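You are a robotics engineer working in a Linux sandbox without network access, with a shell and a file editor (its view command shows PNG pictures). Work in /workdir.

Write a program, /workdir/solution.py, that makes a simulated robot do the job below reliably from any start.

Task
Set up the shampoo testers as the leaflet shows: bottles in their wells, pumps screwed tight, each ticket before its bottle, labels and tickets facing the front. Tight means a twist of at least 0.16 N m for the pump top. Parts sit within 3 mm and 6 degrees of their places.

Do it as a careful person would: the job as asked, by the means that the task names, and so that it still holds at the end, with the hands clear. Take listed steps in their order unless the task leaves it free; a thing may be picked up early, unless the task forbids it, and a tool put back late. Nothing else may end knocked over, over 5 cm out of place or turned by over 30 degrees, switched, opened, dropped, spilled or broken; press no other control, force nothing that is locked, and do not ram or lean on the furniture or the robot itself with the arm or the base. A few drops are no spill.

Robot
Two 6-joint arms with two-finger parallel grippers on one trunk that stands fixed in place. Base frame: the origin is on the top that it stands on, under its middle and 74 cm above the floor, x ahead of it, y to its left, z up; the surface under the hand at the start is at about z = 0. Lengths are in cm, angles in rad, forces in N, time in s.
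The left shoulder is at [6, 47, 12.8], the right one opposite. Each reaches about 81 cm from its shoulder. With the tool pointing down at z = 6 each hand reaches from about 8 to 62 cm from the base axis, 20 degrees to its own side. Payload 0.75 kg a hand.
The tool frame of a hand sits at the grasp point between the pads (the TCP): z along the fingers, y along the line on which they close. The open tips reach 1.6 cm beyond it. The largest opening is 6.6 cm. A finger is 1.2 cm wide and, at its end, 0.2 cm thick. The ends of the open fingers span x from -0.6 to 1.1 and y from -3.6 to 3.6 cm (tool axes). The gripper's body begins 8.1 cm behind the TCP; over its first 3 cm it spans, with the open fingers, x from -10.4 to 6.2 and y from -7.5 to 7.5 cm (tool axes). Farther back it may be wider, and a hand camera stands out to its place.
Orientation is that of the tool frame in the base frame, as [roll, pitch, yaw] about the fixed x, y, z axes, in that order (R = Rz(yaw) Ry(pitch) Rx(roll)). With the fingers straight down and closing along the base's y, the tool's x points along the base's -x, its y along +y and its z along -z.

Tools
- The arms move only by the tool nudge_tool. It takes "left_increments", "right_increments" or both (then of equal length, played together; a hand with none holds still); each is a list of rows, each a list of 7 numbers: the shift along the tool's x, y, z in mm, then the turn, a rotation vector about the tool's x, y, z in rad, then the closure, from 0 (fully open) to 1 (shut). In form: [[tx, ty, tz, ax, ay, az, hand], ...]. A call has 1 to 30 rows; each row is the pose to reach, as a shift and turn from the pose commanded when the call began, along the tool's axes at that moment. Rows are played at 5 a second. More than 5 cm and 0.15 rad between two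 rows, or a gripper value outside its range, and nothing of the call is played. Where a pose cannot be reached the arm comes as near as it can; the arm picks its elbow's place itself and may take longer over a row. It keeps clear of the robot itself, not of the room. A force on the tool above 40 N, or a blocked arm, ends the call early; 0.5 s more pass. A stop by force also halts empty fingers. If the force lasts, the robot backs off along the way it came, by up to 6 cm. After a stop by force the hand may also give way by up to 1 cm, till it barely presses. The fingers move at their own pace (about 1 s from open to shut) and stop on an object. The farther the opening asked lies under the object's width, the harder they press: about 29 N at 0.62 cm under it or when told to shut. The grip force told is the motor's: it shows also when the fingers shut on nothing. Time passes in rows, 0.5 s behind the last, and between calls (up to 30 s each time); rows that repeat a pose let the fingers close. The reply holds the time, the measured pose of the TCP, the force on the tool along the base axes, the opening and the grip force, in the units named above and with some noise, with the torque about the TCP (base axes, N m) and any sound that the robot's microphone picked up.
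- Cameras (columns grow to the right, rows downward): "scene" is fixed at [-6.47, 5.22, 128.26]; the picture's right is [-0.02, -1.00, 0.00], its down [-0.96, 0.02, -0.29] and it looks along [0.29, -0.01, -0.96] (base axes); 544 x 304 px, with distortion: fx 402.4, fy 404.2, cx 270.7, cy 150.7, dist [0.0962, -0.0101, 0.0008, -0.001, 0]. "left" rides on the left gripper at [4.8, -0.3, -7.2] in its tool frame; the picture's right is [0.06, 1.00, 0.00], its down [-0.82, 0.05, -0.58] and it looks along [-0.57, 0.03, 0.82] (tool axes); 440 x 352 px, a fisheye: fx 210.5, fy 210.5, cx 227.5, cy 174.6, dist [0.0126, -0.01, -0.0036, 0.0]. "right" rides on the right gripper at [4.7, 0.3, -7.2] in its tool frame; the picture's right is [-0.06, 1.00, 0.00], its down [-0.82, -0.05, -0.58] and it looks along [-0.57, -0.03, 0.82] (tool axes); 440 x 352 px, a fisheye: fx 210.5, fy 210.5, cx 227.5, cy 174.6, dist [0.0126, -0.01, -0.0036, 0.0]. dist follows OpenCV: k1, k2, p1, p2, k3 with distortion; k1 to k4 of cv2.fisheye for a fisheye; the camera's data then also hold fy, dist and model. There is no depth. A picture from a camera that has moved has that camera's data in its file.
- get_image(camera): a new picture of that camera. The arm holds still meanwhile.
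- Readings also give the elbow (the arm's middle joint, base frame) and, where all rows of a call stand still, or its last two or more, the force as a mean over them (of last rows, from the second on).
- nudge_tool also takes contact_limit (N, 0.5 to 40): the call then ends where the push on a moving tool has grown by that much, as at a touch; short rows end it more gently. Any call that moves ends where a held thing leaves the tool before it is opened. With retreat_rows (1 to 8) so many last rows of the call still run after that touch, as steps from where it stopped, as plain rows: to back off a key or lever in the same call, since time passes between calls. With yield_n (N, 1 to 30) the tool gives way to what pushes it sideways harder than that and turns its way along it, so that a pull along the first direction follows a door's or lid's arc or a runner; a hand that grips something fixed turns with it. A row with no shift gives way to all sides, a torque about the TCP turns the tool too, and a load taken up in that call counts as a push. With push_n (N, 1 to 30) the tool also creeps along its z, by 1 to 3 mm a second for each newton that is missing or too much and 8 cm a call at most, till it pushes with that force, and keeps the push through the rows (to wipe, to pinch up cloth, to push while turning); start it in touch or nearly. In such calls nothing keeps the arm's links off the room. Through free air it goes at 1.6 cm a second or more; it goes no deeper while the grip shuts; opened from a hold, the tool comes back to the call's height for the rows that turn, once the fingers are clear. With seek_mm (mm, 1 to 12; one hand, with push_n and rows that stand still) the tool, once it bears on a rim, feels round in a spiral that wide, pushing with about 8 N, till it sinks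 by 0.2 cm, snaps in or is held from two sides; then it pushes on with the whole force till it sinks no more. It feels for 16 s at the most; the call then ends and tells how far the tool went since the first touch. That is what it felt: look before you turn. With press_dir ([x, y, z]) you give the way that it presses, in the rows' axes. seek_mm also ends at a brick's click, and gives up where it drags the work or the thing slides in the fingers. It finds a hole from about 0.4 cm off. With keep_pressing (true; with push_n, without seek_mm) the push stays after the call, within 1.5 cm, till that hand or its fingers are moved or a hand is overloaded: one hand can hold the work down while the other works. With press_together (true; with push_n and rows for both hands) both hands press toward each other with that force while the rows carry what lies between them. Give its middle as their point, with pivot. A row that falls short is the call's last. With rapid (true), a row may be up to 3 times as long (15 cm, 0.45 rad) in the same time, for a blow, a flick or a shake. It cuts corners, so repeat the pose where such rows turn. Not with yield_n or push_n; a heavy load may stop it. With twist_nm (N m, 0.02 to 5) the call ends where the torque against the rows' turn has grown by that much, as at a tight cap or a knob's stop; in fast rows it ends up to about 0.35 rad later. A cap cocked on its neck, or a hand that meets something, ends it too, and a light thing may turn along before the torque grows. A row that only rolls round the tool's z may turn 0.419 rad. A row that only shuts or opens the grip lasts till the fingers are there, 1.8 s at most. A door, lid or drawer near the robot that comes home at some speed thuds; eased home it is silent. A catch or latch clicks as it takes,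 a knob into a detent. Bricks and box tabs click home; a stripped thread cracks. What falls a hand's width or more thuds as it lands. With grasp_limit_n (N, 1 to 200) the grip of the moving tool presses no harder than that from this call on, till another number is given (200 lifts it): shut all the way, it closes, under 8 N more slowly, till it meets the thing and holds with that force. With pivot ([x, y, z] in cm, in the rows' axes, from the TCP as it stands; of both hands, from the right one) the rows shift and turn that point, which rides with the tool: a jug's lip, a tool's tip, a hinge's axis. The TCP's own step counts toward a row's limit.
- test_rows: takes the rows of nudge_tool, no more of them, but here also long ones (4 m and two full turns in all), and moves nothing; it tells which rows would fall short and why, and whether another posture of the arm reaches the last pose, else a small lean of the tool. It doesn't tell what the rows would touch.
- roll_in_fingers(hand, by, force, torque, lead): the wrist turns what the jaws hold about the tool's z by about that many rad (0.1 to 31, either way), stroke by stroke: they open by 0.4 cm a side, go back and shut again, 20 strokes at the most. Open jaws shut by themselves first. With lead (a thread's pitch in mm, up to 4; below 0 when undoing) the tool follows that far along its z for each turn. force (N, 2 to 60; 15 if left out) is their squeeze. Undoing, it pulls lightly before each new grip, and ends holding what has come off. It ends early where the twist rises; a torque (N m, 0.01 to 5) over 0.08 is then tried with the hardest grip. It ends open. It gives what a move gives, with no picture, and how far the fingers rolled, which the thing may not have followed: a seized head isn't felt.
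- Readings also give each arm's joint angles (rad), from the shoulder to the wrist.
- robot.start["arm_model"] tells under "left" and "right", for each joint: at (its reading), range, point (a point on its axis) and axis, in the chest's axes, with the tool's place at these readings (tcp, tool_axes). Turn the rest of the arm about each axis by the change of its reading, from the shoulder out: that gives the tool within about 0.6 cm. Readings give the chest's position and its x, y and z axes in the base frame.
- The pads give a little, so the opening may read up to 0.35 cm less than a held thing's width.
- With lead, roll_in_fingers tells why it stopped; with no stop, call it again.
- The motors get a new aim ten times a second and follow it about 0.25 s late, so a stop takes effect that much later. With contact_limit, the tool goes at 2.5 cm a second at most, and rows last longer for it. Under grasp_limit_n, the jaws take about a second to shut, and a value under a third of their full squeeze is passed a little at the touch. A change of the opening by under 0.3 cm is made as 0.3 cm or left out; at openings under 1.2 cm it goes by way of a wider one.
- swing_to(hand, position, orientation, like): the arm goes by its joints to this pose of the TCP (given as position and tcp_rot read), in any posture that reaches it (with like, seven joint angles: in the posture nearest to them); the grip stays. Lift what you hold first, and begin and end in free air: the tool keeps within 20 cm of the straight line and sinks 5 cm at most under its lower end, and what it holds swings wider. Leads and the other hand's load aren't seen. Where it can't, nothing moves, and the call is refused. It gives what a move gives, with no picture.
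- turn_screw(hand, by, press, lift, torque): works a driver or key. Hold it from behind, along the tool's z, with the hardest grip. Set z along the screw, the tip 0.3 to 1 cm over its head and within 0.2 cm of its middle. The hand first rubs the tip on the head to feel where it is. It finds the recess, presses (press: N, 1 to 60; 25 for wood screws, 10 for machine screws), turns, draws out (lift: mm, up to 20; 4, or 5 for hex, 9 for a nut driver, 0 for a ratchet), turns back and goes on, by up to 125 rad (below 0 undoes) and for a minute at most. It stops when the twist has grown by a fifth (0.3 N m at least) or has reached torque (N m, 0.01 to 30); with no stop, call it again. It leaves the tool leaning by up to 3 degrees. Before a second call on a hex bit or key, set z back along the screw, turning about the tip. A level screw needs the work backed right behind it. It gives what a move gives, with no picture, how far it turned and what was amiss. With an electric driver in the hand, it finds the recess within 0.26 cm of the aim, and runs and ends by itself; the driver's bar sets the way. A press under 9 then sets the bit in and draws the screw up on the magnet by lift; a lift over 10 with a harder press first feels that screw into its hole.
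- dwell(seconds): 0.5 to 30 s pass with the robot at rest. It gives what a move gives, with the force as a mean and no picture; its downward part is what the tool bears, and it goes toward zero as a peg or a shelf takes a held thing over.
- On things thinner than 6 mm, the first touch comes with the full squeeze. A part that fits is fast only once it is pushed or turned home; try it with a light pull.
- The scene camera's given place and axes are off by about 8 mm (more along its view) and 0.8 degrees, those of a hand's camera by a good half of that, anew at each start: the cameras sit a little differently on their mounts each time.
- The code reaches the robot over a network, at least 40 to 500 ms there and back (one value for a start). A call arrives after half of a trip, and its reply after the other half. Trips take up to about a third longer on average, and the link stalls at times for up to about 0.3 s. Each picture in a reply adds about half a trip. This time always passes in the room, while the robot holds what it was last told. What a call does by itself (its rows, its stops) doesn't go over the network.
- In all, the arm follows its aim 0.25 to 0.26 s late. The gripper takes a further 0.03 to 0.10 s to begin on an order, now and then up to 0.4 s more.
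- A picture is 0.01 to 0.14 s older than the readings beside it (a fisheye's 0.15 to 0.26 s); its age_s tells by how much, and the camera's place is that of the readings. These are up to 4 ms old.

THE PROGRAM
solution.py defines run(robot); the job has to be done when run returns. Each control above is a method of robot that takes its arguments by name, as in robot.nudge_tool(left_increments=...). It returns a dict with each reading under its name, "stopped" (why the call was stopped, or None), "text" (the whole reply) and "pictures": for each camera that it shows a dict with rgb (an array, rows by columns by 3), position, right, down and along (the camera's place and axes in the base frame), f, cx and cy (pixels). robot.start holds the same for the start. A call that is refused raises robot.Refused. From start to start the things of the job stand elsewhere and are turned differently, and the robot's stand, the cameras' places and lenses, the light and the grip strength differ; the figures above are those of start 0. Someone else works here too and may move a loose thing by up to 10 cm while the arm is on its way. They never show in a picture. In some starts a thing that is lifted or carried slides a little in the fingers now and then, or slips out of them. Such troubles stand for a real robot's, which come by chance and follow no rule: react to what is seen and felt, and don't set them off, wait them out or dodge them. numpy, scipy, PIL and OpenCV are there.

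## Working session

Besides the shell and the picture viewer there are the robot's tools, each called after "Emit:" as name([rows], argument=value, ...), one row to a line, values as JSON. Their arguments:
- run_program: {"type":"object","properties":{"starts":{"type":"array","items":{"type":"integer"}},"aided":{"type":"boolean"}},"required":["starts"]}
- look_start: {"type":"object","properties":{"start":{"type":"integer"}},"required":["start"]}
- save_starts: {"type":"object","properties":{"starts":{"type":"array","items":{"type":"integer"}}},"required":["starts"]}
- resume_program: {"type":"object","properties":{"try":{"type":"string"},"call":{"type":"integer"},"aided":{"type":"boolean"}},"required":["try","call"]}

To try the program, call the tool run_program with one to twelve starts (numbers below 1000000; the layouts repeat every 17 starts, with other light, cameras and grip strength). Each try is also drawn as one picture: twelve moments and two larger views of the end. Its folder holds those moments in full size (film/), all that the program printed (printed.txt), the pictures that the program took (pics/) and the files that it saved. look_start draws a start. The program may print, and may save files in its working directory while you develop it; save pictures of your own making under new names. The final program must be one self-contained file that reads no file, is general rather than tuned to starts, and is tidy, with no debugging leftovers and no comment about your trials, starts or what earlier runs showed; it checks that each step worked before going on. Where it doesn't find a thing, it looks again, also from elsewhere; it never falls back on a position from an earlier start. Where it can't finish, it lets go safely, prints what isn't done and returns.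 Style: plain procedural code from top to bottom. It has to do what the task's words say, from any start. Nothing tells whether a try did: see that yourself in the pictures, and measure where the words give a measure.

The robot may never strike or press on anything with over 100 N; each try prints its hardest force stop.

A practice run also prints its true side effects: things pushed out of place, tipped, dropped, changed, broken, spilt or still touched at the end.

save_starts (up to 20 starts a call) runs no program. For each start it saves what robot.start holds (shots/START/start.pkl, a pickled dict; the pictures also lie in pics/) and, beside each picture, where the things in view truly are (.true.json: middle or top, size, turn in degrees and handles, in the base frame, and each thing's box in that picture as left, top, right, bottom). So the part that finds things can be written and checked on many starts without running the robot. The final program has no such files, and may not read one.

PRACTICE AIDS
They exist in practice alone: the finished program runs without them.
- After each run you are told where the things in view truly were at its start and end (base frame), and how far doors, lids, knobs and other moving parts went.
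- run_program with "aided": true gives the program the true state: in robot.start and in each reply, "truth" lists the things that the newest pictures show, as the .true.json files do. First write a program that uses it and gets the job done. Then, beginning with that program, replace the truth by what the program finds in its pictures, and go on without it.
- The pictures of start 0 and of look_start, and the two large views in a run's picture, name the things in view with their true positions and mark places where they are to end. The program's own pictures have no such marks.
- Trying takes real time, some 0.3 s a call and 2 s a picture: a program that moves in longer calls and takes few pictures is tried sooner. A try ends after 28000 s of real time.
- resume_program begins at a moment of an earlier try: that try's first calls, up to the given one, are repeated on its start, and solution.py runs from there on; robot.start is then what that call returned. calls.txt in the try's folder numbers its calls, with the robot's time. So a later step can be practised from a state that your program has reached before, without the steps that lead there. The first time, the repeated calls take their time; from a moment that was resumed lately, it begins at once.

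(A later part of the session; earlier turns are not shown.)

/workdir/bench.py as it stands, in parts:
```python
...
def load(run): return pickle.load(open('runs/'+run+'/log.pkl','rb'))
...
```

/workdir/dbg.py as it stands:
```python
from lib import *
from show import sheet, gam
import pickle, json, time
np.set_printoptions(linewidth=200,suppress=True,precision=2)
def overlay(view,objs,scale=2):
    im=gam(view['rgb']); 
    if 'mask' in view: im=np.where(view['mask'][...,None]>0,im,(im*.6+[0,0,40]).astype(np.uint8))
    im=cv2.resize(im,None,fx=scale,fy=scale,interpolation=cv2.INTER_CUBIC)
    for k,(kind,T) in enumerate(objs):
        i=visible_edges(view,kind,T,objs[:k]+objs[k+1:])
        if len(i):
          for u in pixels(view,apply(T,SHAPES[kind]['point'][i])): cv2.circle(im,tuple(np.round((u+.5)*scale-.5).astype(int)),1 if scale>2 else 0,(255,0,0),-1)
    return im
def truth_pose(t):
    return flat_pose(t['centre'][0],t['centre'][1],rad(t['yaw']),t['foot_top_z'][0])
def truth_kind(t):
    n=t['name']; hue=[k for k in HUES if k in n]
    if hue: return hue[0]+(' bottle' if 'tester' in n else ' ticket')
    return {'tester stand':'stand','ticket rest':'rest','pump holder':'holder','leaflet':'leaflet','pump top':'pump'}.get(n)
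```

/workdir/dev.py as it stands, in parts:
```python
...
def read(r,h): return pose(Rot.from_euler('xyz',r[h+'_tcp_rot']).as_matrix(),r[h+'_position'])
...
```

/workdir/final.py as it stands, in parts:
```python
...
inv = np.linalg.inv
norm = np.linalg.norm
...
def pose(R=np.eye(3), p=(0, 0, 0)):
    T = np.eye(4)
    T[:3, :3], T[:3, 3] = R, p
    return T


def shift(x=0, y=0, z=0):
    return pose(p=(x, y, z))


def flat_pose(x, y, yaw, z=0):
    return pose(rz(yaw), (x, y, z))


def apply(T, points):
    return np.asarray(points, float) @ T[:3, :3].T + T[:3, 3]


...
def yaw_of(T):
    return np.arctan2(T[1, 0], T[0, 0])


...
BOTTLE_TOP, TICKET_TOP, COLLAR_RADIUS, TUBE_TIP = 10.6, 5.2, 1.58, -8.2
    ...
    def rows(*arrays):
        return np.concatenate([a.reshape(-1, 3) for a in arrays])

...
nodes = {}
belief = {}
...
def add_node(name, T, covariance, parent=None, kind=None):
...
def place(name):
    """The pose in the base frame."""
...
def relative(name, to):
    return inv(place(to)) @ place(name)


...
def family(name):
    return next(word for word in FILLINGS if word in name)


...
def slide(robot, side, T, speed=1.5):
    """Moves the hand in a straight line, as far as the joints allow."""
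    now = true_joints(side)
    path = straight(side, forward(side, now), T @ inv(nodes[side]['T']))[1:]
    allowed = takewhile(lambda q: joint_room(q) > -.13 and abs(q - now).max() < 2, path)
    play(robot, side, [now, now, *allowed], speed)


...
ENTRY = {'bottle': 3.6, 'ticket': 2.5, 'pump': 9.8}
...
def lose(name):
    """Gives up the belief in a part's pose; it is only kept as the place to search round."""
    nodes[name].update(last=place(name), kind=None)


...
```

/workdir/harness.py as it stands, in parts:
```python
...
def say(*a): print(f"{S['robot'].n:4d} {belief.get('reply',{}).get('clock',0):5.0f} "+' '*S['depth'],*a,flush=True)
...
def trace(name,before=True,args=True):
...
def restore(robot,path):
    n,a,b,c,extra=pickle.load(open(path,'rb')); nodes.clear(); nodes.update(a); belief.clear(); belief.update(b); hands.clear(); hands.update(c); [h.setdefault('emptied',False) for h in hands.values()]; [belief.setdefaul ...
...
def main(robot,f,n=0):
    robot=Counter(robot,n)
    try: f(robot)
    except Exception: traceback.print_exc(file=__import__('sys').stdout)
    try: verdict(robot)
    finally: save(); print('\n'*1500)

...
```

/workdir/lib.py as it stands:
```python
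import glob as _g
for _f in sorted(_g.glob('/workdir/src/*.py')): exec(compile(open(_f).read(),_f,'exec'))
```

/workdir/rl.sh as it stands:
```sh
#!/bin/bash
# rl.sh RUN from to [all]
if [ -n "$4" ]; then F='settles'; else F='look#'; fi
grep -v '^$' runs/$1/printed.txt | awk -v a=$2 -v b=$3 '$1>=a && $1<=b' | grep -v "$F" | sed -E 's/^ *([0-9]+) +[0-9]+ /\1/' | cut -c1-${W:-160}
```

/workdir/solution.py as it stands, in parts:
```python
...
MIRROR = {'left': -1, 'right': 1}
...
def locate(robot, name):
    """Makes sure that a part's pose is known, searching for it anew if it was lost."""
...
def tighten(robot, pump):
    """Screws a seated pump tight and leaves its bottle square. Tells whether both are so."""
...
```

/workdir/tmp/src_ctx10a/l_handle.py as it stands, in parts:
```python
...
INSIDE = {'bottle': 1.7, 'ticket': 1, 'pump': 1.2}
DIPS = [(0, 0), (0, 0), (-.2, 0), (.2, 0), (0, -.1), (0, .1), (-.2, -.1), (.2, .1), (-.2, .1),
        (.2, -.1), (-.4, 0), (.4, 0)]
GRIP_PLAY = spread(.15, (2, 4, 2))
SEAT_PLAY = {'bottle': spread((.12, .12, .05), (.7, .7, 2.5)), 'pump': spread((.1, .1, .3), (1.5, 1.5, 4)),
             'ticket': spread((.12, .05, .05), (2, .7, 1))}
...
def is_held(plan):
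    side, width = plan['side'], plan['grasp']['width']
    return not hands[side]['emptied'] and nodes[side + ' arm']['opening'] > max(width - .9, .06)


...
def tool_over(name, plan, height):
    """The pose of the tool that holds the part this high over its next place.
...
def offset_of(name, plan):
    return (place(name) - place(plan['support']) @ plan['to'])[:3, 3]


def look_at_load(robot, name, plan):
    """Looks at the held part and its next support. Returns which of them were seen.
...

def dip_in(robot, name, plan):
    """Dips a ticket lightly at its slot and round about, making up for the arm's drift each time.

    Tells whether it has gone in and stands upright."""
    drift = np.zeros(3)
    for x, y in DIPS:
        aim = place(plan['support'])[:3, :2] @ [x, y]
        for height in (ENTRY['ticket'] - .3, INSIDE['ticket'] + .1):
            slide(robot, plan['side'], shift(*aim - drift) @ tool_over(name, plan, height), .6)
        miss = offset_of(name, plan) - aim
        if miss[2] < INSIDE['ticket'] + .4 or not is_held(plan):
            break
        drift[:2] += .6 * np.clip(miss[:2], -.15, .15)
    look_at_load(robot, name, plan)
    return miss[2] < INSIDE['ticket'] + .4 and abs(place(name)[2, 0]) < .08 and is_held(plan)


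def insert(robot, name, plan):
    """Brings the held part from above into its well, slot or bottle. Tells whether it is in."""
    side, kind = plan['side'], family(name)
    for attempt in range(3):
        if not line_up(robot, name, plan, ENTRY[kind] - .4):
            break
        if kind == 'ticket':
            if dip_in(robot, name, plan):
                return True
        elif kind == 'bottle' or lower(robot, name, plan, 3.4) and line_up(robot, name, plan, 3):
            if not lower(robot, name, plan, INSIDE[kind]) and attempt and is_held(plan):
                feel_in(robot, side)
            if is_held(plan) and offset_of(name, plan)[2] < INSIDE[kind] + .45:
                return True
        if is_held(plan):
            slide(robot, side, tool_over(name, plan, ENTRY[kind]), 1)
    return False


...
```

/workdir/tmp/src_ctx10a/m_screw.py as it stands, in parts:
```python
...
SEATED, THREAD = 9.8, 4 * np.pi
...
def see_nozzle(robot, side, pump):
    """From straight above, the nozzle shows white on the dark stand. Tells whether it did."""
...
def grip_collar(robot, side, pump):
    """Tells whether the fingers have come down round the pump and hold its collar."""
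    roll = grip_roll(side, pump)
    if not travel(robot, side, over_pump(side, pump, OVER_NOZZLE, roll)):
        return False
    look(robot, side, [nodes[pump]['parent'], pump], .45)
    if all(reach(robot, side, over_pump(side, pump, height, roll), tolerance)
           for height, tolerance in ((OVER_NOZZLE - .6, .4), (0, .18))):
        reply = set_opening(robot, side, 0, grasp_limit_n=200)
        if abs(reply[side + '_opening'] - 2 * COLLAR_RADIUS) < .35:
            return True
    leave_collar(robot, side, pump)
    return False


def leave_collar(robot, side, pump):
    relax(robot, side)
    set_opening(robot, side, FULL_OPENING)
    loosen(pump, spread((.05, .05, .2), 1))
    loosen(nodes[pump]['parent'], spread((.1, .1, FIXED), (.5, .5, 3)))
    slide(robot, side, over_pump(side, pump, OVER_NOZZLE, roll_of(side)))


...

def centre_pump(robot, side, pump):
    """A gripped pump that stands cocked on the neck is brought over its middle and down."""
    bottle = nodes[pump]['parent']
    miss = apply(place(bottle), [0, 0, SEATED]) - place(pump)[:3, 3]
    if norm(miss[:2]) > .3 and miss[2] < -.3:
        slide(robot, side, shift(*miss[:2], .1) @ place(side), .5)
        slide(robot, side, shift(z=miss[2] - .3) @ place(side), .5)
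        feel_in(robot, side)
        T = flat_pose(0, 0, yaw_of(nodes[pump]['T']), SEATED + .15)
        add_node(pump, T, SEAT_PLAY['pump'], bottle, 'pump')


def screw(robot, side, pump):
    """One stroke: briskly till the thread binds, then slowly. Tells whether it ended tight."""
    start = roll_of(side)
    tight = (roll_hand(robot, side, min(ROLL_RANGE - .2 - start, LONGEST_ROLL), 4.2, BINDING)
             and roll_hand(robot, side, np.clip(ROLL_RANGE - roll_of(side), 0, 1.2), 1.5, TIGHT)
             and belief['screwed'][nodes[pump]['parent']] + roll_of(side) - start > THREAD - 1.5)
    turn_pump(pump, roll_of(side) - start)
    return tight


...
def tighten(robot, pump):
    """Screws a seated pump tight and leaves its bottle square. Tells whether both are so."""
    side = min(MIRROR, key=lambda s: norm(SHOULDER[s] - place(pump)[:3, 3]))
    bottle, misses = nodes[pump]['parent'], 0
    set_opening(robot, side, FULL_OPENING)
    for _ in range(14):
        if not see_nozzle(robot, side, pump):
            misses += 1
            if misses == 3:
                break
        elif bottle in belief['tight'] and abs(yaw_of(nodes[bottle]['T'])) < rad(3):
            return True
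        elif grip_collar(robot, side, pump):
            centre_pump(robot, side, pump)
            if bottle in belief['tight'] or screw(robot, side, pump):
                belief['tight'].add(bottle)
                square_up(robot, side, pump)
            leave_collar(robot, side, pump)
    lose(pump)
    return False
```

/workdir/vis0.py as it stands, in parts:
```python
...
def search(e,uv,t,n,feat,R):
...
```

```bash
cd /workdir && cat src/i_find.py
```

```text
# ---------------------------------------------------------------- finding things on the top
# The views vote on the colour at each point of a level grid. Where the votes form a thing's
# cross-section, its shape is matched to the pictures.

CELL = 0.5
TINTS = {'fig': .26 * unit(HUES['fig']), 'olive': .28 * unit(HUES['olive']),
         'almond': .48 * unit(HUES['almond']), 'wood': .25 * unit(HUES['almond'])}
TOP_TINT = np.array([-.06, 0, .06])
GRID = np.stack(np.meshgrid(np.arange(-4, 70, CELL), np.arange(-48, 66, CELL), indexing='ij'), -1)


def area_round(point, radius):
    return norm(GRID - point[:2], axis=2) < radius


def ramp(value, low, high):
    return np.clip((value - low) / (high - low), 0, 1).astype(np.float32)


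def likeness(view, colour):
    """For each pixel, how much it looks like this colour (0 to 1)."""
    if colour not in view:
        light = view['image'].mean(2)
        tint = view['image'] / (light[..., None] + .08)
        tint -= tint.mean(2, keepdims=True)
        if colour == 'dark':
            view[colour] = ramp(light, .75, .55) * ramp(norm(tint, axis=2), .3, .15)
        elif colour == 'white':
            view[colour] = (ramp(tint[..., 0] - tint[..., 2], .03, .1) * ramp(light, .5, .8)
                            * ramp(norm(tint, axis=2), .3, .2))
        elif colour == 'odd':
            view[colour] = np.maximum(ramp(abs(light - .95), .35, .5), ramp(norm(tint, axis=2), .05, .09))
        else:
            along = (tint + TOP_TINT) @ unit(TINTS[colour])
            view[colour] = (ramp(along / norm(TINTS[colour]), .4, .9)
                            * ramp(along / (norm(tint + TOP_TINT, axis=2) + 1e-6), .72, .87))
    return view[colour]


def unexplained(view, known):
    """Marks the free pixels that show none of the known things."""
    mask = view['mask'].copy()
    for kind, T in known:
        for local, half, _ in SHAPES[kind]['boxes']:
            points = np.stack(np.meshgrid(*[np.linspace(-h, h, 2 + int(h)) for h in half]), -1)
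            X = apply(inv(view['pose']) @ T @ local, points.reshape(-1, 3))
            X = X[X[:, 2] > .2 * norm(X, axis=1)]
            if len(X):
                cv2.fillConvexPoly(mask, cv2.convexHull(project(view, X).astype(np.int32)), 0)
    return cv2.erode(mask, np.ones((3, 3), np.uint8))


def votes(views, masks, colour, height):
    """The mean likeness over the grid at this height, with more weight on the nearer views."""
    points, total, weights = np.dstack([GRID, np.full(GRID.shape[:2], height)]), 0, .05
    for view, mask in zip(views, masks):
        uv = pixels(view, points)
        weight = (sample(mask, uv, cv2.INTER_NEAREST)
                  * view['f'] / 6 / np.maximum(norm(points - view['pose'][:3, 3], axis=-1), 25))
        total, weights = total + weight * sample(likeness(view, colour), uv), weights + weight
    return (total / weights).astype(np.float32)


def peaks(scores, poses, shifts, count):
    """The best distinct poses. The scores are indexed by pose and by the two axes of shifts."""
    found = []
    similar = np.array([[apart(A, B)[1] < .6 for A in poses] for B in poses])
    while len(found) < count and scores.max() > 0:
        k, i, j = np.unravel_index(scores.argmax(), scores.shape)
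        found.append(shift(*shifts[i, j]) @ poses[k])
        scores[similar[k]] *= norm(shifts - shifts[i, j], axis=2) > 3.5
    return found


def by_colour(views, kind, colour, poses, heights, count, allowed=True, known=()):
    """The likeliest places of a thing on the grid, tried in each of the poses."""
    reach = CELL * np.ceil(norm(SHAPES[kind]['point'], axis=1).max() / CELL + 4)
    offsets = np.arange(-reach, reach + CELL / 2, CELL)
    patch = np.stack(np.meshgrid(offsets, offsets, indexing='ij'), -1).reshape(-1, 2)
    masks = [unexplained(view, known) for view in views]
    layers, scores = [votes(views, masks, colour, z) for z in heights], []
    for T in poses:
        room = room_of([(T @ local, half, r) for local, half, r in SHAPES[kind]['boxes']])
        gap = np.array([gaps(np.c_[patch, np.tile([z, 0], (len(patch), 1))], room) for z in heights])
        inside, round_it = ramp(gap, .3, -.1), (gap > .6) & (gap < 1.9)
        kernels = inside / inside.sum() - round_it / round_it.sum()
        scores.append(sum(cv2.filter2D(layer, -1, kernel.reshape(len(offsets), -1),
                                       borderType=cv2.BORDER_CONSTANT)
                          for layer, kernel in zip(layers, kernels)))
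    return peaks(np.array(scores) * allowed - .12, poses, GRID, count)


def blobs(views, colour, size, count, allowed, known):
    """The likeliest middles, at any height, of a patch of this colour and size."""
    masks, heights = [unexplained(view, known) for view in views], np.arange(.3, 15, .7)
    room, scores = room_of(boxes_of(things())), []
    for z in heights:
        points = np.c_[GRID.reshape(-1, 2), np.tile([z, 0], (GRID[..., 0].size, 1))]
        free = (gaps(points, room) > .2).reshape(GRID.shape[:2])
        scores.append(cv2.GaussianBlur(votes(views, masks, colour, z), (0, 0), size / 3 / CELL)
                      * free * allowed)
    scores, found = np.array(scores), []
    while len(found) < count and scores.max() > .25:
        k, i, j = np.unravel_index(scores.argmax(), scores.shape)
        found.append(np.r_[GRID[i, j], heights[k]])
        scores[abs(heights - heights[k]) < size] *= ~area_round(found[-1], size)
    return found


def by_edges(views, kind, poses, reach, count, step=CELL):
    """The likeliest places of a thing within reach (along x and y) of any of the poses."""
    shifts = np.stack(np.meshgrid(*[np.arange(-r, r + .1, step) for r in reach], indexing='ij'), -1)
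    moves = np.c_[shifts.reshape(-1, 2), np.zeros(shifts[..., 0].size)]
    scores = [edge_scores(views, kind, T, (), np.c_[moves @ T[:3, :3], 0 * moves]) for T in poses]
    return peaks(np.reshape(scores, (len(poses), *shifts.shape[:2])), poses, shifts, count)


def turned(T, step_deg, span_deg=360):
    return [pose(rz(yaw)) @ T for yaw in rad(np.arange(0, span_deg, step_deg))]


def shown(view, kind, T, others=()):
    """How much of a thing's edges a view should show."""
    i = visible_edges(view, kind, T, others)
    return edge_geometry(view, kind, T, i)[2].sum() if len(i) else 0


def face_colour(views, colour, T, points, others):
    """The mean likeness at points on a face that looks along -y, and how well it was seen."""
    points, total, weights = apply(T, points), 0, 0
    for view in views:
        eye, uv = view['pose'][:3, 3], pixels(view, points)
        weight = (ramp(unit(points - eye) @ T[:3, 1], .2, .55) * view['f'] / 6
                  / norm(points - eye, axis=1) * sample(view['mask'], uv, cv2.INTER_NEAREST))
        for other in others:
            weight *= ~blocked(eye, points, *other)
        total += (weight * sample(likeness(view, colour), uv)).mean()
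        weights += weight.mean()
    return total / (weights + 1e-6), weights


def patch_of(x, y, z):
    """Points that cover a range of x and of z."""
    return np.array([[a, y, b] for a in np.linspace(*x, 5) for b in np.linspace(*z, 5)])
```

```bash
cd /workdir && for d in runs/04[4-8]_start*; do [ -f $d/printed.txt ] && grep -q see_nozzle $d/printed.txt && python - $d <<'E'
import sys,re
d=sys.argv[1]; out=[]; cur=None
for l in open(d+'/printed.txt'):
    if re.search(r' tighten pump',l): cur=[]; out.append(cur)
    if 'see_nozzle' in l and cur is not None:
        m=re.search(r'see_nozzle (\w+) \[.*?\] \[(.*?)\] yaw\S+ sum(\S+) ?(?:true\[yaw\S+ top(\S+) tilt(\S+)\])?',l)
        p=[float(x) for x in m.group(2).split()]
        cur.append(f"{(p[0]**2+p[1]**2)**.5:.2f}/{p[2]:.1f}/{m.group(4)}")
    if 'feel_in' in l and cur is not None: cur.append('FEEL')
for c in out: print(d[5:],len(c),' '.join(c[:4]),'..' , 'FEEL' if 'FEEL' in c else '')
E
done | cut -c1-120
```

```text
045_start51 5 0.04/10.0/14.0 0.03/9.9/13.8 0.03/9.8/13.6 0.03/9.6/13.5 .. 
045_start51 6 0.12/10.0/14.0 0.07/9.9/13.8 0.05/9.7/13.7 0.04/9.5/13.5 .. 
045_start51 6 0.09/9.9/14.0 0.10/9.8/13.8 0.09/9.7/13.7 0.07/9.5/13.5 .. 
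045_start51 1 0.04/9.5/13.4 .. 
045_start51 2 0.03/9.3/13.4 0.02/9.3/13.4 .. 
045_start51 1 0.04/9.3/13.4 .. 
045_start52 7 0.13/10.5/14.7 0.14/10.5/14.7 0.06/10.3/13.9 0.02/9.9/13.7 .. 
045_start52 6 0.06/9.9/14.0 0.04/9.9/13.8 0.03/9.7/13.6 0.01/9.6/13.5 .. 
045_start52 5 0.04/10.0/14.0 0.04/9.9/13.8 0.03/9.7/13.6 0.01/9.5/13.5 .. 
045_start52 1 0.01/9.4/13.4 .. 
045_start52 1 0.01/9.3/13.4 .. 
045_start52 1 0.01/9.4/13.4 .. 
045_start53 6 0.11/10.0/14.0 0.04/10.0/13.8 0.01/9.9/13.7 0.01/9.7/13.5 .. 
045_start53 6 0.04/10.5/14.9 0.14/10.4/14.0 0.08/10.0/13.8 0.06/9.8/13.6 .. 
045_start53 5 0.03/10.0/14.0 0.01/9.8/13.7 0.02/9.7/13.6 0.02/9.5/13.4 .. 
045_start53 1 0.01/9.3/13.4 .. 
045_start53 1 0.04/9.3/13.4 .. 
045_start53 1 0.05/9.4/13.4 .. 
045_start53 1 0.01/9.4/13.4 .. 
045_start53 1 0.05/9.3/13.4 .. 
045_start53 1 0.04/9.4/13.4 .. 
045_start54 5 0.01/10.0/14.0 0.02/9.8/13.8 0.01/9.7/13.6 0.03/9.5/13.5 .. 
045_start54 8 0.23/10.5/14.7 0.25/10.4/14.8 0.04/10.2/14.0 0.01/9.9/13.8 .. 
045_start54 6 0.08/10.0/14.0 0.04/10.1/13.9 0.02/9.8/13.7 0.01/9.6/13.6 .. 
045_start54 1 0.02/9.4/13.4 .. 
045_start54 1 0.02/9.4/13.4 .. 
045_start54 1 0.02/9.3/13.4 .. 
045_start56 6 0.10/9.9/14.0 0.08/9.9/13.8 0.07/9.7/13.7 0.06/9.6/13.5 .. 
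045_start56 5 0.14/10.0/14.0 0.09/9.9/13.8 0.06/9.7/13.6 0.06/9.5/13.5 .. 
045_start56 6 0.13/10.0/14.0 0.11/9.9/13.8 0.09/9.8/13.7 0.07/9.6/13.5 .. 
045_start56 1 0.05/9.3/13.4 .. 
045_start56 1 0.05/9.3/13.4 .. 
045_start56 1 0.02/9.3/13.4 .. 
045_start58 6 0.18/10.4/14.9 0.03/10.3/14.0 0.02/9.9/13.8 0.01/9.7/13.6 .. 
045_start58 5 0.10/10.0/14.0 0.07/9.9/13.8 0.08/9.8/13.6 0.06/9.7/13.5 .. 
045_start58 1 0.02/9.3/13.4 .. 
045_start58 1 0.02/9.4/13.4 .. 
045_start58 1 0.02/9.3/13.4 .. 
045_start58 1 0.02/9.4/13.4 .. 
045_start59 5 0.13/10.0/14.0 0.11/9.9/13.8 0.10/9.7/13.6 0.10/9.5/13.5 .. 
045_start59 6 0.27/10.5/14.7 0.00/10.4/14.0 0.01/10.0/13.8 0.01/9.8/13.6 .. 
045_start59 5 0.05/9.9/14.0 0.04/9.9/13.8 0.04/9.7/13.6 0.04/9.5/13.5 .. 
045_start59 1 0.05/9.3/13.4 .. 
045_start59 1 0.02/9.4/13.4 .. 
045_start59 1 0.01/9.3/13.4 .. 
045_start60 7 0.05/10.0/14.0 0.03/9.9/13.8 0.02/9.7/13.6 0.01/9.6/13.5 .. 
045_start60 7 0.28/10.5/14.7 0.16/10.4/14.7 0.05/10.2/14.0 0.01/10.0/13.8 .. 
045_start60 5 0.09/10.1/14.0 0.01/9.9/13.8 0.00/9.8/13.7 0.02/9.5/13.5 .. 
045_start60 1 0.00/9.3/13.4 .. 
045_start60 1 0.01/9.4/13.4 .. 
045_start60 1 0.00/9.4/13.4 .. 
045_start60 1 0.00/9.3/13.4 .. 
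045_start60 1 0.01/9.4/13.4 .. 
045_start60 1 0.01/9.4/13.4 .. 
045_start61 6 0.04/9.9/14.0 0.01/9.9/13.8 0.02/9.7/13.7 0.02/9.6/13.5 .. 
045_start61 5 0.07/9.9/14.0 0.05/9.8/13.8 0.05/9.7/13.6 0.05/9.5/13.5 .. 
045_start61 5 0.00/10.1/14.0 0.01/9.9/13.8 0.01/9.7/13.6 0.01/9.5/13.5 .. 
045_start61 1 0.01/9.3/13.4 .. 
045_start61 1 0.03/9.3/13.4 .. 
045_start61 1 0.01/9.3/13.4 .. 
045_start62 5 0.04/10.0/14.0 0.05/9.9/13.8 0.03/9.7/13.6 0.02/9.5/13.5 .. 
045_start62 5 0.11/9.9/14.0 0.10/9.8/13.8 0.09/9.7/13.6 0.06/9.5/13.4 .. 
045_start62 5 0.05/9.9/14.0 0.03/9.8/13.8 0.02/9.7/13.6 0.02/9.5/13.5 .. 
045_start62 1 0.02/9.3/13.4 .. 
045_start62 1 0.04/9.4/13.4 .. 
045_start62 1 0.05/9.7/13.4 .. 
048_start63 6 0.20/10.4/14.8 0.08/10.3/14.0 0.02/9.9/13.8 0.02/9.6/13.6 .. 
048_start63 6 0.04/9.9/14.0 0.01/9.8/13.8 0.01/9.7/13.7 0.01/9.6/13.5 .. 
048_start63 9 0.14/10.5/14.7 0.21/10.6/14.7 0.23/10.5/14.7 0.27/10.7/14.0 .. 
048_start63 1 0.01/9.3/13.4 .. 
048_start63 1 0.01/9.3/13.4 .. 
048_start63 1 0.01/9.3/13.4 .. 
048_start64 5 0.12/9.9/14.0 0.06/9.8/13.8 0.04/9.7/13.6 0.02/9.5/13.5 .. 
048_start64 5 0.08/10.0/14.0 0.08/9.9/13.8 0.06/9.7/13.6 0.06/9.6/13.5 .. 
048_start64 6 0.41/10.4/14.7 0.13/10.2/13.9 0.04/9.8/13.8 0.03/9.6/13.6 .. 
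048_start64 1 0.02/9.4/13.4 .. 
048_start64 1 0.04/9.4/13.4 .. 
048_start64 1 0.04/9.3/13.4 .. 
048_start65 5 0.08/10.0/14.0 0.04/9.8/13.8 0.04/9.7/13.6 0.02/9.5/13.5 .. 
048_start65 5 0.12/10.0/14.0 0.11/9.9/13.8 0.09/9.8/13.7 0.07/9.7/13.5 .. 
048_start65 5 0.02/9.9/14.0 0.02/9.9/13.8 0.02/9.8/13.6 0.01/9.7/13.5 .. 
048_start65 1 0.03/9.4/13.4 .. 
048_start65 1 0.04/9.4/13.4 .. 
048_start65 1 0.03/9.5/13.4 .. 
048_start66 6 0.06/10.0/14.0 0.04/9.9/13.8 0.01/9.8/13.7 0.02/9.6/13.6 .. 
048_start66 5 0.03/9.9/14.0 0.02/9.9/13.8 0.03/9.8/13.7 0.02/9.6/13.5 .. 
048_start66 6 0.01/9.9/14.0 0.00/9.9/13.8 0.01/9.7/13.7 0.01/9.6/13.5 .. 
048_start66 1 0.00/9.3/13.4 .. 
048_start66 1 0.03/9.4/13.4 .. 
048_start66 1 0.01/9.3/13.4 .. 
048_start67 6 0.12/10.5/14.7 0.01/10.2/14.0 0.02/9.8/13.8 0.02/9.7/13.6 .. 
048_start67 5 0.10/10.0/14.0 0.10/9.9/13.8 0.08/9.8/13.6 0.07/9.7/13.5 .. 
048_start67 5 0.08/9.9/14.0 0.05/9.9/13.8 0.03/9.7/13.6 0.02/9.5/13.5 .. 
048_start67 1 0.01/9.3/13.4 .. 
048_start67 1 0.03/9.4/13.4 .. 
048_start67 1 0.04/9.4/13.4 .. 
048_start68 6 0.01/10.4/14.7 0.06/10.3/14.0 0.07/9.9/13.8 0.07/9.7/13.6 .. 
048_start68 6 0.11/9.9/14.0 0.09/9.9/13.8 0.07/9.8/13.7 0.03/9.6/13.5 .. 
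048_start68 5 0.07/9.9/14.0 0.06/9.8/13.8 0.04/9.8/13.7 0.01/9.6/13.5 .. 
048_start68 1 0.04/9.4/13.4 .. 
048_start68 1 0.02/9.4/13.4 .. 
048_start68 1 0.04/9.3/13.4 .. 
048_start72 5 0.10/10.0/14.0 0.09/9.9/13.8 0.08/9.7/13.6 0.06/9.6/13.5 .. 
048_start72 6 0.04/9.9/14.0 0.02/9.9/13.8 0.02/9.7/13.7 0.03/9.5/13.5 .. 
048_start72 6 0.04/10.0/14.0 0.06/9.9/13.8 0.06/9.8/13.7 0.05/9.6/13.5 .. 
048_start72 1 0.01/9.4/13.4 .. 
048_start72 1 0.04/9.2/13.4 .. 
048_start72 1 0.02/9.3/13.4 .. 
048_start75 5 0.06/9.9/14.0 0.04/9.8/13.8 0.02/9.7/13.6 0.02/9.5/13.5 .. 
048_start75 5 0.05/9.9/14.0 0.05/9.8/13.8 0.05/9.7/13.6 0.05/9.5/13.5 .. 
048_start75 6 0.04/10.0/14.0 0.04/9.9/13.9 0.04/9.8/13.7 0.02/9.6/13.6 .. 
048_start75 1 0.01/9.4/13.4 .. 
048_start75 1 0.04/9.4/13.4 .. 
048_start75 1 0.01/9.3/13.4 .. 
```

```bash
cd /workdir && cat > t40.py <<'E'
import pickle,glob,re,numpy as np
for d in sorted(glob.glob('runs/04[58]_start*')):
    try: LOG=pickle.load(open(d+'/log.pkl','rb'))
    except Exception: continue
    L=open(d+'/printed.txt').read().split('\n'); rows=[]; cur=None; last=None
    for i,l in enumerate(L):
        if re.search(r' tighten pump',l): cur=[]; rows.append(cur)
        m=re.search(r'look#(\d+)',l)
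        if m: last=int(m.group(1))
        m=re.search(r'see_nozzle.*top(\S+) tilt(\S+)\]',l)
        if m and cur is not None:
            hue=re.search(r'look#\d+ (\w+)',L[i-1]).group(1); zs=[]
            for k in (last,last+1):
                if k>=len(LOG): continue
                o=LOG[k]['objs']; B=[T for kind,T in o if kind==hue+' bottle'][0]
                P=min((T for kind,T in o if 'pump' in kind),key=lambda T:np.linalg.norm((T-B)[:2,3])); X=np.linalg.inv(B)@P
                zs.append(f"{X[2,3]:.2f}({np.hypot(*X[:2,3]):.2f},{np.degrees(np.arccos(X[2,2])):.0f})")
            cur.append((float(m.group(1))-4.1,zs[-1],m.group(2)))
    for c in rows:
        if c and c[0][0]>10.3: print(d[5:],' | '.join(f"{a:.1f}t{t}:{b}" for a,b,t in c[:4]))
    print('   normal',[c[0][1] for c in rows if len(c)>3 and c[0][0]<10.3])
E
python t40.py; python - <<'E'
import glob,os
calls=[l.split() for l in open('/workdir/runs/049_start104/calls.txt')]
gets=[c[0] for c in calls if c[3].startswith('get')]
pics=sorted(int(os.path.basename(f).split('_')[0]) for f in glob.glob('/workdir/runs/049_start104/pics/*.png'))[3:]
print(len(gets),len(pics)); print([(g,p) for g,p in zip(gets,pics) if 850<int(g)<950])
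E
```

```text
289 289
[('854', 917), ('869', 932), ('873', 937), ('887', 951), ('891', 955), ('906', 970), ('910', 974), ('929', 994), ('933', 998), ('946', 1011), ('949', 1014)]Traceback (most recent call last):
  File "/workdir/t40.py", line 15, in <module>
    o=LOG[k]['objs']; B=[T for kind,T in o if kind==hue+' bottle'][0]
                        ~~~~~~~~~~~~~~~~~~~~~~~~~~~~~~~~~~~~~~~~~~^^^
IndexError: list index out of range
```

```bash
cd /workdir && sed -i "s/kind==hue+' bottle'\]\[0\]/kind.startswith(hue[:3]) and ('bottle' in kind or 'body' in kind)][0]/; s/hue=re.search(r'look#\\\\d+ (\\\\w+)',L\[i-1\]).group(1)/hue=re.search(r'(fig|olive|almond)',L[i-1]).group(1)/" t40.py && python t40.py
```

```text
   normal ['9.98(0.04,1)', '9.96(0.09,2)', '9.92(0.10,2)']
045_start52 10.6t5:10.51(0.14,3) | 10.6t5:10.60(0.15,3) | 9.8t0:9.99(0.01,0) | 9.6t0:9.76(0.01,0)
   normal ['9.97(0.06,1)', '9.99(0.03,1)']
045_start53 10.8t7:10.53(0.12,5) | 9.9t0:10.06(0.08,1) | 9.7t0:9.84(0.07,0) | 9.5t0:9.61(0.05,0)
   normal ['9.98(0.07,1)', '9.95(0.02,1)']
045_start54 10.6t7:10.48(0.24,6) | 10.7t8:10.41(0.27,7) | 9.9t0:9.98(0.02,2) | 9.7t0:9.81(0.02,2)
   normal ['9.95(0.01,1)', '9.94(0.07,0)']
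   normal ['9.89(0.09,2)', '9.97(0.10,1)', '9.95(0.12,2)']
045_start58 10.8t7:10.49(0.17,5) | 9.9t0:9.98(0.01,0) | 9.7t0:9.79(0.02,1) | 9.5t0:9.62(0.01,1)
   normal ['9.99(0.07,1)']
045_start59 10.6t7:10.48(0.27,5) | 9.9t0:10.13(0.01,1) | 9.7t0:9.85(0.01,1) | 9.5t0:9.66(0.01,1)
   normal ['9.96(0.12,3)', '9.92(0.05,1)']
045_start60 10.6t6:10.52(0.28,5) | 10.6t6:10.39(0.19,6) | 9.9t0:10.08(0.01,1) | 9.7t0:9.89(0.01,1)
   normal ['9.97(0.05,0)', '9.90(0.03,0)']
   normal ['9.92(0.02,1)', '9.91(0.06,2)', '10.02(0.01,1)']
   normal ['9.97(0.04,1)', '9.91(0.09,1)', '9.89(0.04,1)']
048_start63 10.7t7:10.47(0.22,7) | 9.9t0:10.04(0.00,0) | 9.7t0:9.75(0.01,0) | 9.5t0:9.61(0.02,0)
048_start63 10.6t6:10.55(0.18,5) | 10.6t6:10.49(0.23,5) | 10.6t7:10.58(0.22,6) | 9.9t0:10.08(0.02,1)
   normal ['9.87(0.04,1)']
048_start64 10.6t7:10.38(0.10,6) | 9.8t0:9.85(0.04,1) | 9.7t0:9.65(0.03,1) | 9.5t0:9.53(0.02,1)
   normal ['9.91(0.10,0)', '9.96(0.08,1)']
   normal ['9.93(0.05,1)', '9.98(0.11,2)', '9.92(0.02,1)']
   normal ['9.98(0.05,1)', '9.96(0.05,1)', '9.94(0.00,1)']
048_start67 10.6t6:10.47(0.15,4) | 9.9t0:9.98(0.02,0) | 9.7t0:9.79(0.02,1) | 9.5t0:9.63(0.02,1)
   normal ['9.98(0.10,1)', '9.95(0.08,1)']
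048_start68 10.6t5:10.45(0.02,0) | 9.9t0:10.05(0.08,3) | 9.7t0:9.79(0.08,2) | 9.5t0:9.64(0.07,2)
   normal ['9.93(0.10,2)', '9.94(0.07,0)']
   normal ['9.98(0.10,2)', '9.86(0.03,0)', '9.98(0.05,1)']
   normal ['9.89(0.06,2)', '9.91(0.05,1)', '9.92(0.04,1)']
```

```bash
cd /workdir && python - <<'E'
s=open('src/l_handle.py').read()
s=s.replace("""DIPS = [(0, 0), (0, 0), (-.2, 0), (.2, 0), (0, -.1), (0, .1), (-.2, -.1), (.2, .1), (-.2, .1),
        (.2, -.1), (-.4, 0), (.4, 0)]
""","""DIPS = {'ticket': [(0, 0), (0, 0), (-.2, 0), (.2, 0), (0, -.1), (0, .1), (-.2, -.1), (.2, .1),
                   (-.2, .1), (.2, -.1), (-.4, 0), (.4, 0)],
        'pump': [(0, 0), (0, 0), (-.2, 0), (.2, 0), (-.1, .17), (.1, -.17), (.1, .17), (-.1, -.17)]}
""")
a=s.index("def dip_in("); b=s.index("def insert(")
s=s[:a]+'''def dip_in(robot, name, plan, high, low):
    """Dips the held part lightly at its place and round about, making up for the arm's drift.

    Tells whether it has come down from the one height to the other."""
    drift = np.zeros(3)
    for x, y in DIPS[family(name)]:
        aim = place(plan['support'])[:3, :2] @ [x, y]
        for height in (high, low):
            slide(robot, plan['side'], shift(*aim - drift) @ tool_over(name, plan, height), .6)
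        miss = offset_of(name, plan) - aim
        if miss[2] < low + .3 or not is_held(plan):
            return is_held(plan)
        drift[:2] += .6 * np.clip(miss[:2], -.15, .15)
    return False


'''+s[b:]
s=s.replace("""            if dip_in(robot, name, plan):
                return True
""","""            entered = dip_in(robot, name, plan, ENTRY[kind] - .3, INSIDE[kind] + .1)
            look_at_load(robot, name, plan)
            if entered and abs(place(name)[2, 0]) < .08:
                return True
""")
open('src/l_handle.py','w').write(s)
s=open('src/m_screw.py').read()
a=s.index("def centre_pump("); b=s.index("def screw(")
s=s[:a]+'''def seat_pump(robot, side, pump):
    """A gripped pump that stands cocked on the neck is dipped till it sinks over the thread."""
    bottle, T = nodes[pump]['parent'], nodes[pump]['T']
    seat = flat_pose(0, 0, yaw_of(T), SEATED)
    held = relative(bottle, side) @ pose(seat[:3, :3], apply(T, [0, 0, .5]) - [0, 0, .5])
    held[1, 3] = 0
    add_node(pump, held, GRIP_PLAY, side, 'pump')
    grasp = dict(T=inv(held), width=2 * COLLAR_RADIUS)
    dip_in(robot, pump, dict(side=side, grasp=grasp, support=bottle, to=seat), 1.1, .1)
    add_node(pump, shift(z=.15) @ seat, SEAT_PLAY['pump'], bottle, 'pump')
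    belief['screwed'][bottle] = 0


'''+s[b:]
s=s.replace("""    for _ in range(14):
        if not see_nozzle(robot, side, pump):
            misses += 1
            if misses == 3:
                break
""","""    for _ in range(16):
        if not see_nozzle(robot, side, pump):
            misses += 1
            if misses == 3:
                lose(pump)
                break
""").replace("""            centre_pump(robot, side, pump)
""","""            if nodes[pump]['T'][2, 3] > SEATED + .45:
                seat_pump(robot, side, pump)
""").replace("""            leave_collar(robot, side, pump)
    lose(pump)
    return False""","""            leave_collar(robot, side, pump)
    return False""")
open('src/m_screw.py','w').write(s)
E
for r in 048_start63 048_start64 048_start67 048_start68 045_start52 045_start54 045_start60; do echo $r $(grep -E -A12 ' tighten pump' runs/$r/printed.txt | grep -E 'tighten pump|see_nozzle.*top14\.[6-9]' | grep -B1 top14 | grep tighten | awk '{print $1,$4,$5}'); done; ls runs/048_start63 | head -50 | tr '\n' ' '
```

```text
048_start63 267 pump 1 532 pump 3
048_start64 517 pump 3
048_start67 268 pump 1
048_start68 293 pump 1
045_start52 259 pump 1
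045_start54 420 pump 2
045_start60 449 pump 2
calls.txt cp_120.pkl cp_156.pkl cp_191.pkl cp_225.pkl cp_267.pkl cp_353.pkl cp_400.pkl cp_489.pkl cp_532.pkl cp_657.pkl cp_698.pkl cp_746.pkl cp_796.pkl cp_801.pkl cp_806.pkl cp_810.pkl cp_98.pkl film film.png log.pkl moves.pkl pics printed.txt solution.py 
```

```bash
cd /workdir && cat >> harness.py <<'E'
trace('seat_pump'); trace('locate',False); trace('confirm',False)
E
cat > e22.py <<'E'
import sys; sys.path.insert(0,'/workdir')
import harness, lib, pickle
from harness import *
CASES=[('048_start63',267,'pump 1'),('048_start63',532,'pump 3'),('048_start64',517,'pump 3'),('048_start67',268,'pump 1'),('048_start68',293,'pump 1'),('045_start52',259,'pump 1'),('045_start54',420,'pump 2'),('045_start60',449,'pump 2')]
def job(robot):
    def off(c):
        r=pickle.load(open(f'/workdir/runs/{c[0]}/cp_{c[1]}.pkl','rb'))[2]['reply']
        return sum(norm(np.array(r[s+'_position'])-robot.start[s+'_position']) for s in MIRROR)
    run_,n,pump=min(CASES,key=off); restore(robot,f'/workdir/runs/{run_}/cp_{n}.pkl'); say(run_,n,pump)
    say('tighten',lib.tighten(robot,pump))
    lib.lose(pump); say('locate',lib.locate(robot,pump),nodes[pump]['parent'],nodes[pump]['T'][:3,3])
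def run(robot): harness.main(robot,job)
E
cp e22.py solution.py
```

```text
(no output)
```

Emit:
resume_program(try="048_start63", call=532, aided=true)

```text
start 63: the program ran to its end; ended at 1596 s after 121 calls; force stops 0; side effects: none; picture: runs/050_start63/film.png
truly, at the start (base frame, cm): tester stand middle [33.7, -1.3, 1.7], turned -91.0 degrees; wild fig tester middle [36.3, 27.2, 5.3], turned -70.0 degrees; wild fig ticket middle [23.2, -2.6, 3.1], turned -88.0 degrees; olive leaf tester middle [48.1, 24.8, 5.3], turned -141.0 degrees; olive leaf ticket middle [23.4, -10.1, 3.1], turned -88.0 degrees; almond tester middle [28.9, 19.4, 5.3], turned -8.0 degrees; almond ticket middle [23.0, 4.9, 3.1], turned -88.0 degrees; pump top middle [22.6, -31.5, 1.5], turned 76.0 degrees; pump top middle [13.5, -17.0, 1.3], turned 171.0 degrees; pump top middle [48.0, 1.5, 1.3], turned 93.0 degrees; pump holder middle [32.9, -28.1, 4.9], turned -93.0 degrees; ticket rest middle [23.2, -2.6, 1.1], turned -88.0 degrees; leaflet middle [63.3, -4.8, 13.3], turned -94.0 degrees; lane divider middle [36.5, 37.0, 5.9], turned 0.0 degrees; divider rest middle [36.5, 37.0, 1.5], turned 0.0 degrees
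truly, at the end (base frame, cm): tester stand middle [33.7, -1.3, 1.7], turned -91.0 degrees; wild fig tester middle [35.8, 8.2, 6.1], turned -92.0 degrees; wild fig ticket middle [23.2, -2.6, 3.1], turned -88.0 degrees; olive leaf tester middle [35.6, -1.3, 6.1], turned -93.0 degrees; olive leaf ticket middle [23.4, -10.1, 3.1], turned -88.0 degrees; almond tester middle [35.3, -10.9, 6.1], turned -91.0 degrees; almond ticket middle [23.0, 4.9, 3.1], turned -88.0 degrees; pump top middle [35.7, 7.5, 7.6], turned -8.0 degrees; pump top middle [35.5, -10.2, 7.6], turned 167.0 degrees; pump top middle [35.9, -0.6, 7.6], turned 152.0 degrees; pump holder middle [32.9, -28.1, 4.9], turned -93.0 degrees; new bud box middle [28.0, 48.2, 3.8], turned 86.0 degrees; ticket rest middle [23.2, -2.6, 1.1], turned -88.0 degrees; new bud box middle [36.8, 48.2, 3.8], turned -93.0 degrees; lane divider middle [36.5, 37.0, 5.9], turned 0.0 degrees; divider rest middle [36.5, 37.0, 1.5], turned 0.0 degrees
02 top13.4 tilt0]
 623  1483  tighten True
 623  1483  lose pump 3 -> None 
 626  1488  look#13 stand:72/191 
 629  1495  look#14 stand:85/177 
 632  1503  look#15 stand:78/118 
 636  1516  look#16 stand:75/130 
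 640  1526  look#17 stand:78/121 
 640  1526  recheck_fixtures  -> None 
 640  1526  find_fallen pump 3 True 0.54 [ 34.97 -11.06  10.15] [0.   0.01 1.  ] (27s)
 640  1526  study pump 3
 643  1561   look#18 stand:88/107 pump 3:79/22 
 646  1568   look#19 stand:70/130 pump 3:86/25 
 649  1578   look#20 stand:82/142 pump 3:94/21 
 652  1590   look#21 stand:70/164 pump 3:88/26 
 652  1590  confirm pump 3 -> True (41s)
 652  1590  locate pump 3 -> True (43s)
 652  1590  locate True almond bottle [0.01 0.04 9.36]
VERDICT FAIL 1590s 653 calls fb 0.2/-1/0 ft 12.5/3/0! fp 13.4 ob 0.2/-2/0 ot 10.6/3/0! op 13.4 ab 0.1/0/0 at 16.7/3/0! ap 13.4
settles 11 err pct [0.12 0.14 0.18 0.26] calls 0.2 {'left': array([ 5., 13., 10.,  3.,  2.,  5.]), 'right': array([ 4., 12.,  9.,  2.,  2.,  6.])}
```

```bash
cd /workdir; W=170 ./rl.sh 050_start63 532 575 all
```

```text
532 048_start63 532 pump 3
532 tighten pump 3
537  look#0 stand:82/181 almond b:92/34 pump 3:88/25 est[9.43 1.73 0.79 yaw-0 tilt1] true[9.37 1.86 foot0.8 yaw0 tilt0]
537  see_nozzle True [1.31 0.74 0.  ] [-0.07  0.13 10.51] yaw-110 sum0.0 true[yaw-110 top14.7 tilt6]
541  look#1 stand:71/192 almond b:95/27 pump 3:88/69~0.1,3 est[9.43 1.72 0.80 yaw-0 tilt1] true[9.37 1.86 foot0.8 yaw0 tilt0]
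544  seat_pump right pump 3
546   dip [-0.07 -0.01  0.72] Fz 11.7
548   dip [0.05 0.   0.23] Fz 5.6
550  roll 2.76@0.13 did 2.03 True z12.68 Mz-0.05 open2.98 g33.4
551  roll 0.93@0.22 did 0.92 False z12.65 Mz0.08 open2.98 g33.5
557  look#2 stand:81/152 almond b:94/38~0.1,4 pump 3:82/24~0.2,0 est[9.50 1.67 0.80 yaw-4 tilt1] true[9.57 1.77 foot0.8 yaw-6 tilt0]
557  see_nozzle True [ 1.23  0.4  -3.  ] [ 0.01 -0.04  9.75] yaw86 sum2.9 true[yaw83 top13.8 tilt0]
561  look#3 stand:76/228 almond b:94/33 pump 3:84/55 est[9.50 1.68 0.81 yaw-5 tilt1] true[9.57 1.77 foot0.8 yaw-6 tilt0]
567  roll 2.96@0.13 did 2.95 False z12.57 Mz0.11 open2.98 g32.5
573  look#4 stand:83/157 almond b:95/37 pump 3:73/25 est[9.51 1.66 0.81 yaw-4 tilt1] true[9.47 1.77 foot0.8 yaw-4 tilt0]
573  see_nozzle True [ 1.26  0.38 -3.  ] [-0.01 -0.02  9.76] yaw-80 sum5.8 true[yaw-84 top13.7 tilt0]
```

```bash
cd /workdir && cat lv.py; grep -n -E 'lose|find_fallen|recheck' runs/048_start75/printed.txt runs/045_start5[0-9]/printed.txt runs/045_start6*/printed.txt | cut -c1-150 | head -30
```

```text
"""views and things from a run's log"""
import lib,sys
from dbg import *
def view_of(e):
    old=lib.free_pixels,lib.place
    lib.free_pixels=lambda v,c:e['mask']; lib.place=lambda n:e['pose']
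    belief.setdefault('reply',{})
    try: return lib.make_view(e['pic'],e['h'])
    finally: lib.free_pixels,lib.place=old
def things_of(e):
    nodes.clear(); belief.update(P=np.zeros((0,0)),clutter=[],failed=[]); k=0
    for kind,T in e['objs']:
        n=kind.replace('body','bottle').replace('card','ticket')
        if 'pump' in kind: k+=1; n=f'pump {k+3}'
        add_node(n,T,spread(.05,.3),None,kind)
def load_log(run): return pickle.load(open(f'/workdir/runs/{run}/log.pkl','rb'))
runs/048_start75/printed.txt:104: 262   610    lose pump 1 -> None 
runs/048_start75/printed.txt:110: 277   638   recheck_fixtures  -> None 
runs/048_start75/printed.txt:111: 277   638   find_fallen pump 1 True 0.92 [37.56 23.34  4.98] [ 0.91 -0.41  0.03] (57s)
runs/048_start75/printed.txt:134: 323   765    lose pump 1 -> None 
runs/048_start75/printed.txt:140: 341   804   recheck_fixtures  -> None 
runs/048_start75/printed.txt:141: 341   804   find_fallen pump 1 True 0.80 [49.27 36.25  1.62] [-0.38 -0.93 -0.03] (46s)
runs/048_start75/printed.txt:231: 588  1344    lose pump 3 -> None 
runs/048_start75/printed.txt:237: 605  1382   recheck_fixtures  -> None 
runs/048_start75/printed.txt:238: 605  1382   find_fallen pump 3 False 0.44 (35s)
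runs/045_start53/printed.txt:305: 839  1569    lose olive ticket -> None 
runs/045_start53/printed.txt:311: 857  1611   recheck_fixtures  -> None 
runs/045_start53/printed.txt:312: 857  1611   find_fallen olive ticket True 0.55 [20.94 11.56  2.67] [ 0.43 -0.9   0.01] (16s)
runs/045_start53/printed.txt:318: 864  1642    lose olive ticket -> None 
runs/045_start53/printed.txt:325: 881  1676   recheck_fixtures  -> None 
runs/045_start53/printed.txt:326: 881  1676   find_fallen olive ticket True 0.47 [21.27 11.15  2.8 ] [ 0.44 -0.9  -0.02] (1s)
runs/045_start53/printed.txt:332: 889  1697    lose olive ticket -> None 
runs/045_start53/printed.txt:339: 906  1732   recheck_fixtures  -> None 
runs/045_start53/printed.txt:340: 906  1732   find_fallen olive ticket True 0.45 [21.45 11.09  2.6 ] [ 0.43 -0.9   0.01] (2s)
runs/045_start53/printed.txt:346: 914  1754    lose olive ticket -> None 
runs/045_start53/printed.txt:353: 931  1791   recheck_fixtures  -> None 
runs/045_start53/printed.txt:354: 931  1791   find_fallen olive ticket True 0.47 [22.29  9.03  0.51] [-0.01  0.    1.  ] (17s)
runs/045_start53/printed.txt:467:1231  2210   recheck_fixtures  -> None 
runs/045_start53/printed.txt:530:1394  2421    lose olive ticket -> None 
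runs/045_start53/printed.txt:536:1411  2458   recheck_fixtures  -> None 
runs/045_start53/printed.txt:537:1411  2458   find_fallen olive ticket True 0.72 [26.08 18.96  0.39] [-0.96 -0.29 -0.07] (18s)
runs/045_start59/printed.txt:120: 304   599    lose pump 1 -> None 
runs/045_start59/printed.txt:126: 322   637   recheck_fixtures  -> None 
runs/045_start59/printed.txt:127: 322   637   find_fallen pump 1 True 0.73 [34.84 19.45 12.04] [0.41 0.35 0.84] (30s)
runs/045_start59/printed.txt:331: 903  1706   recheck_fixtures  -> None 
runs/045_start60/printed.txt:307: 810  1545   recheck_fixtures  -> None 
```

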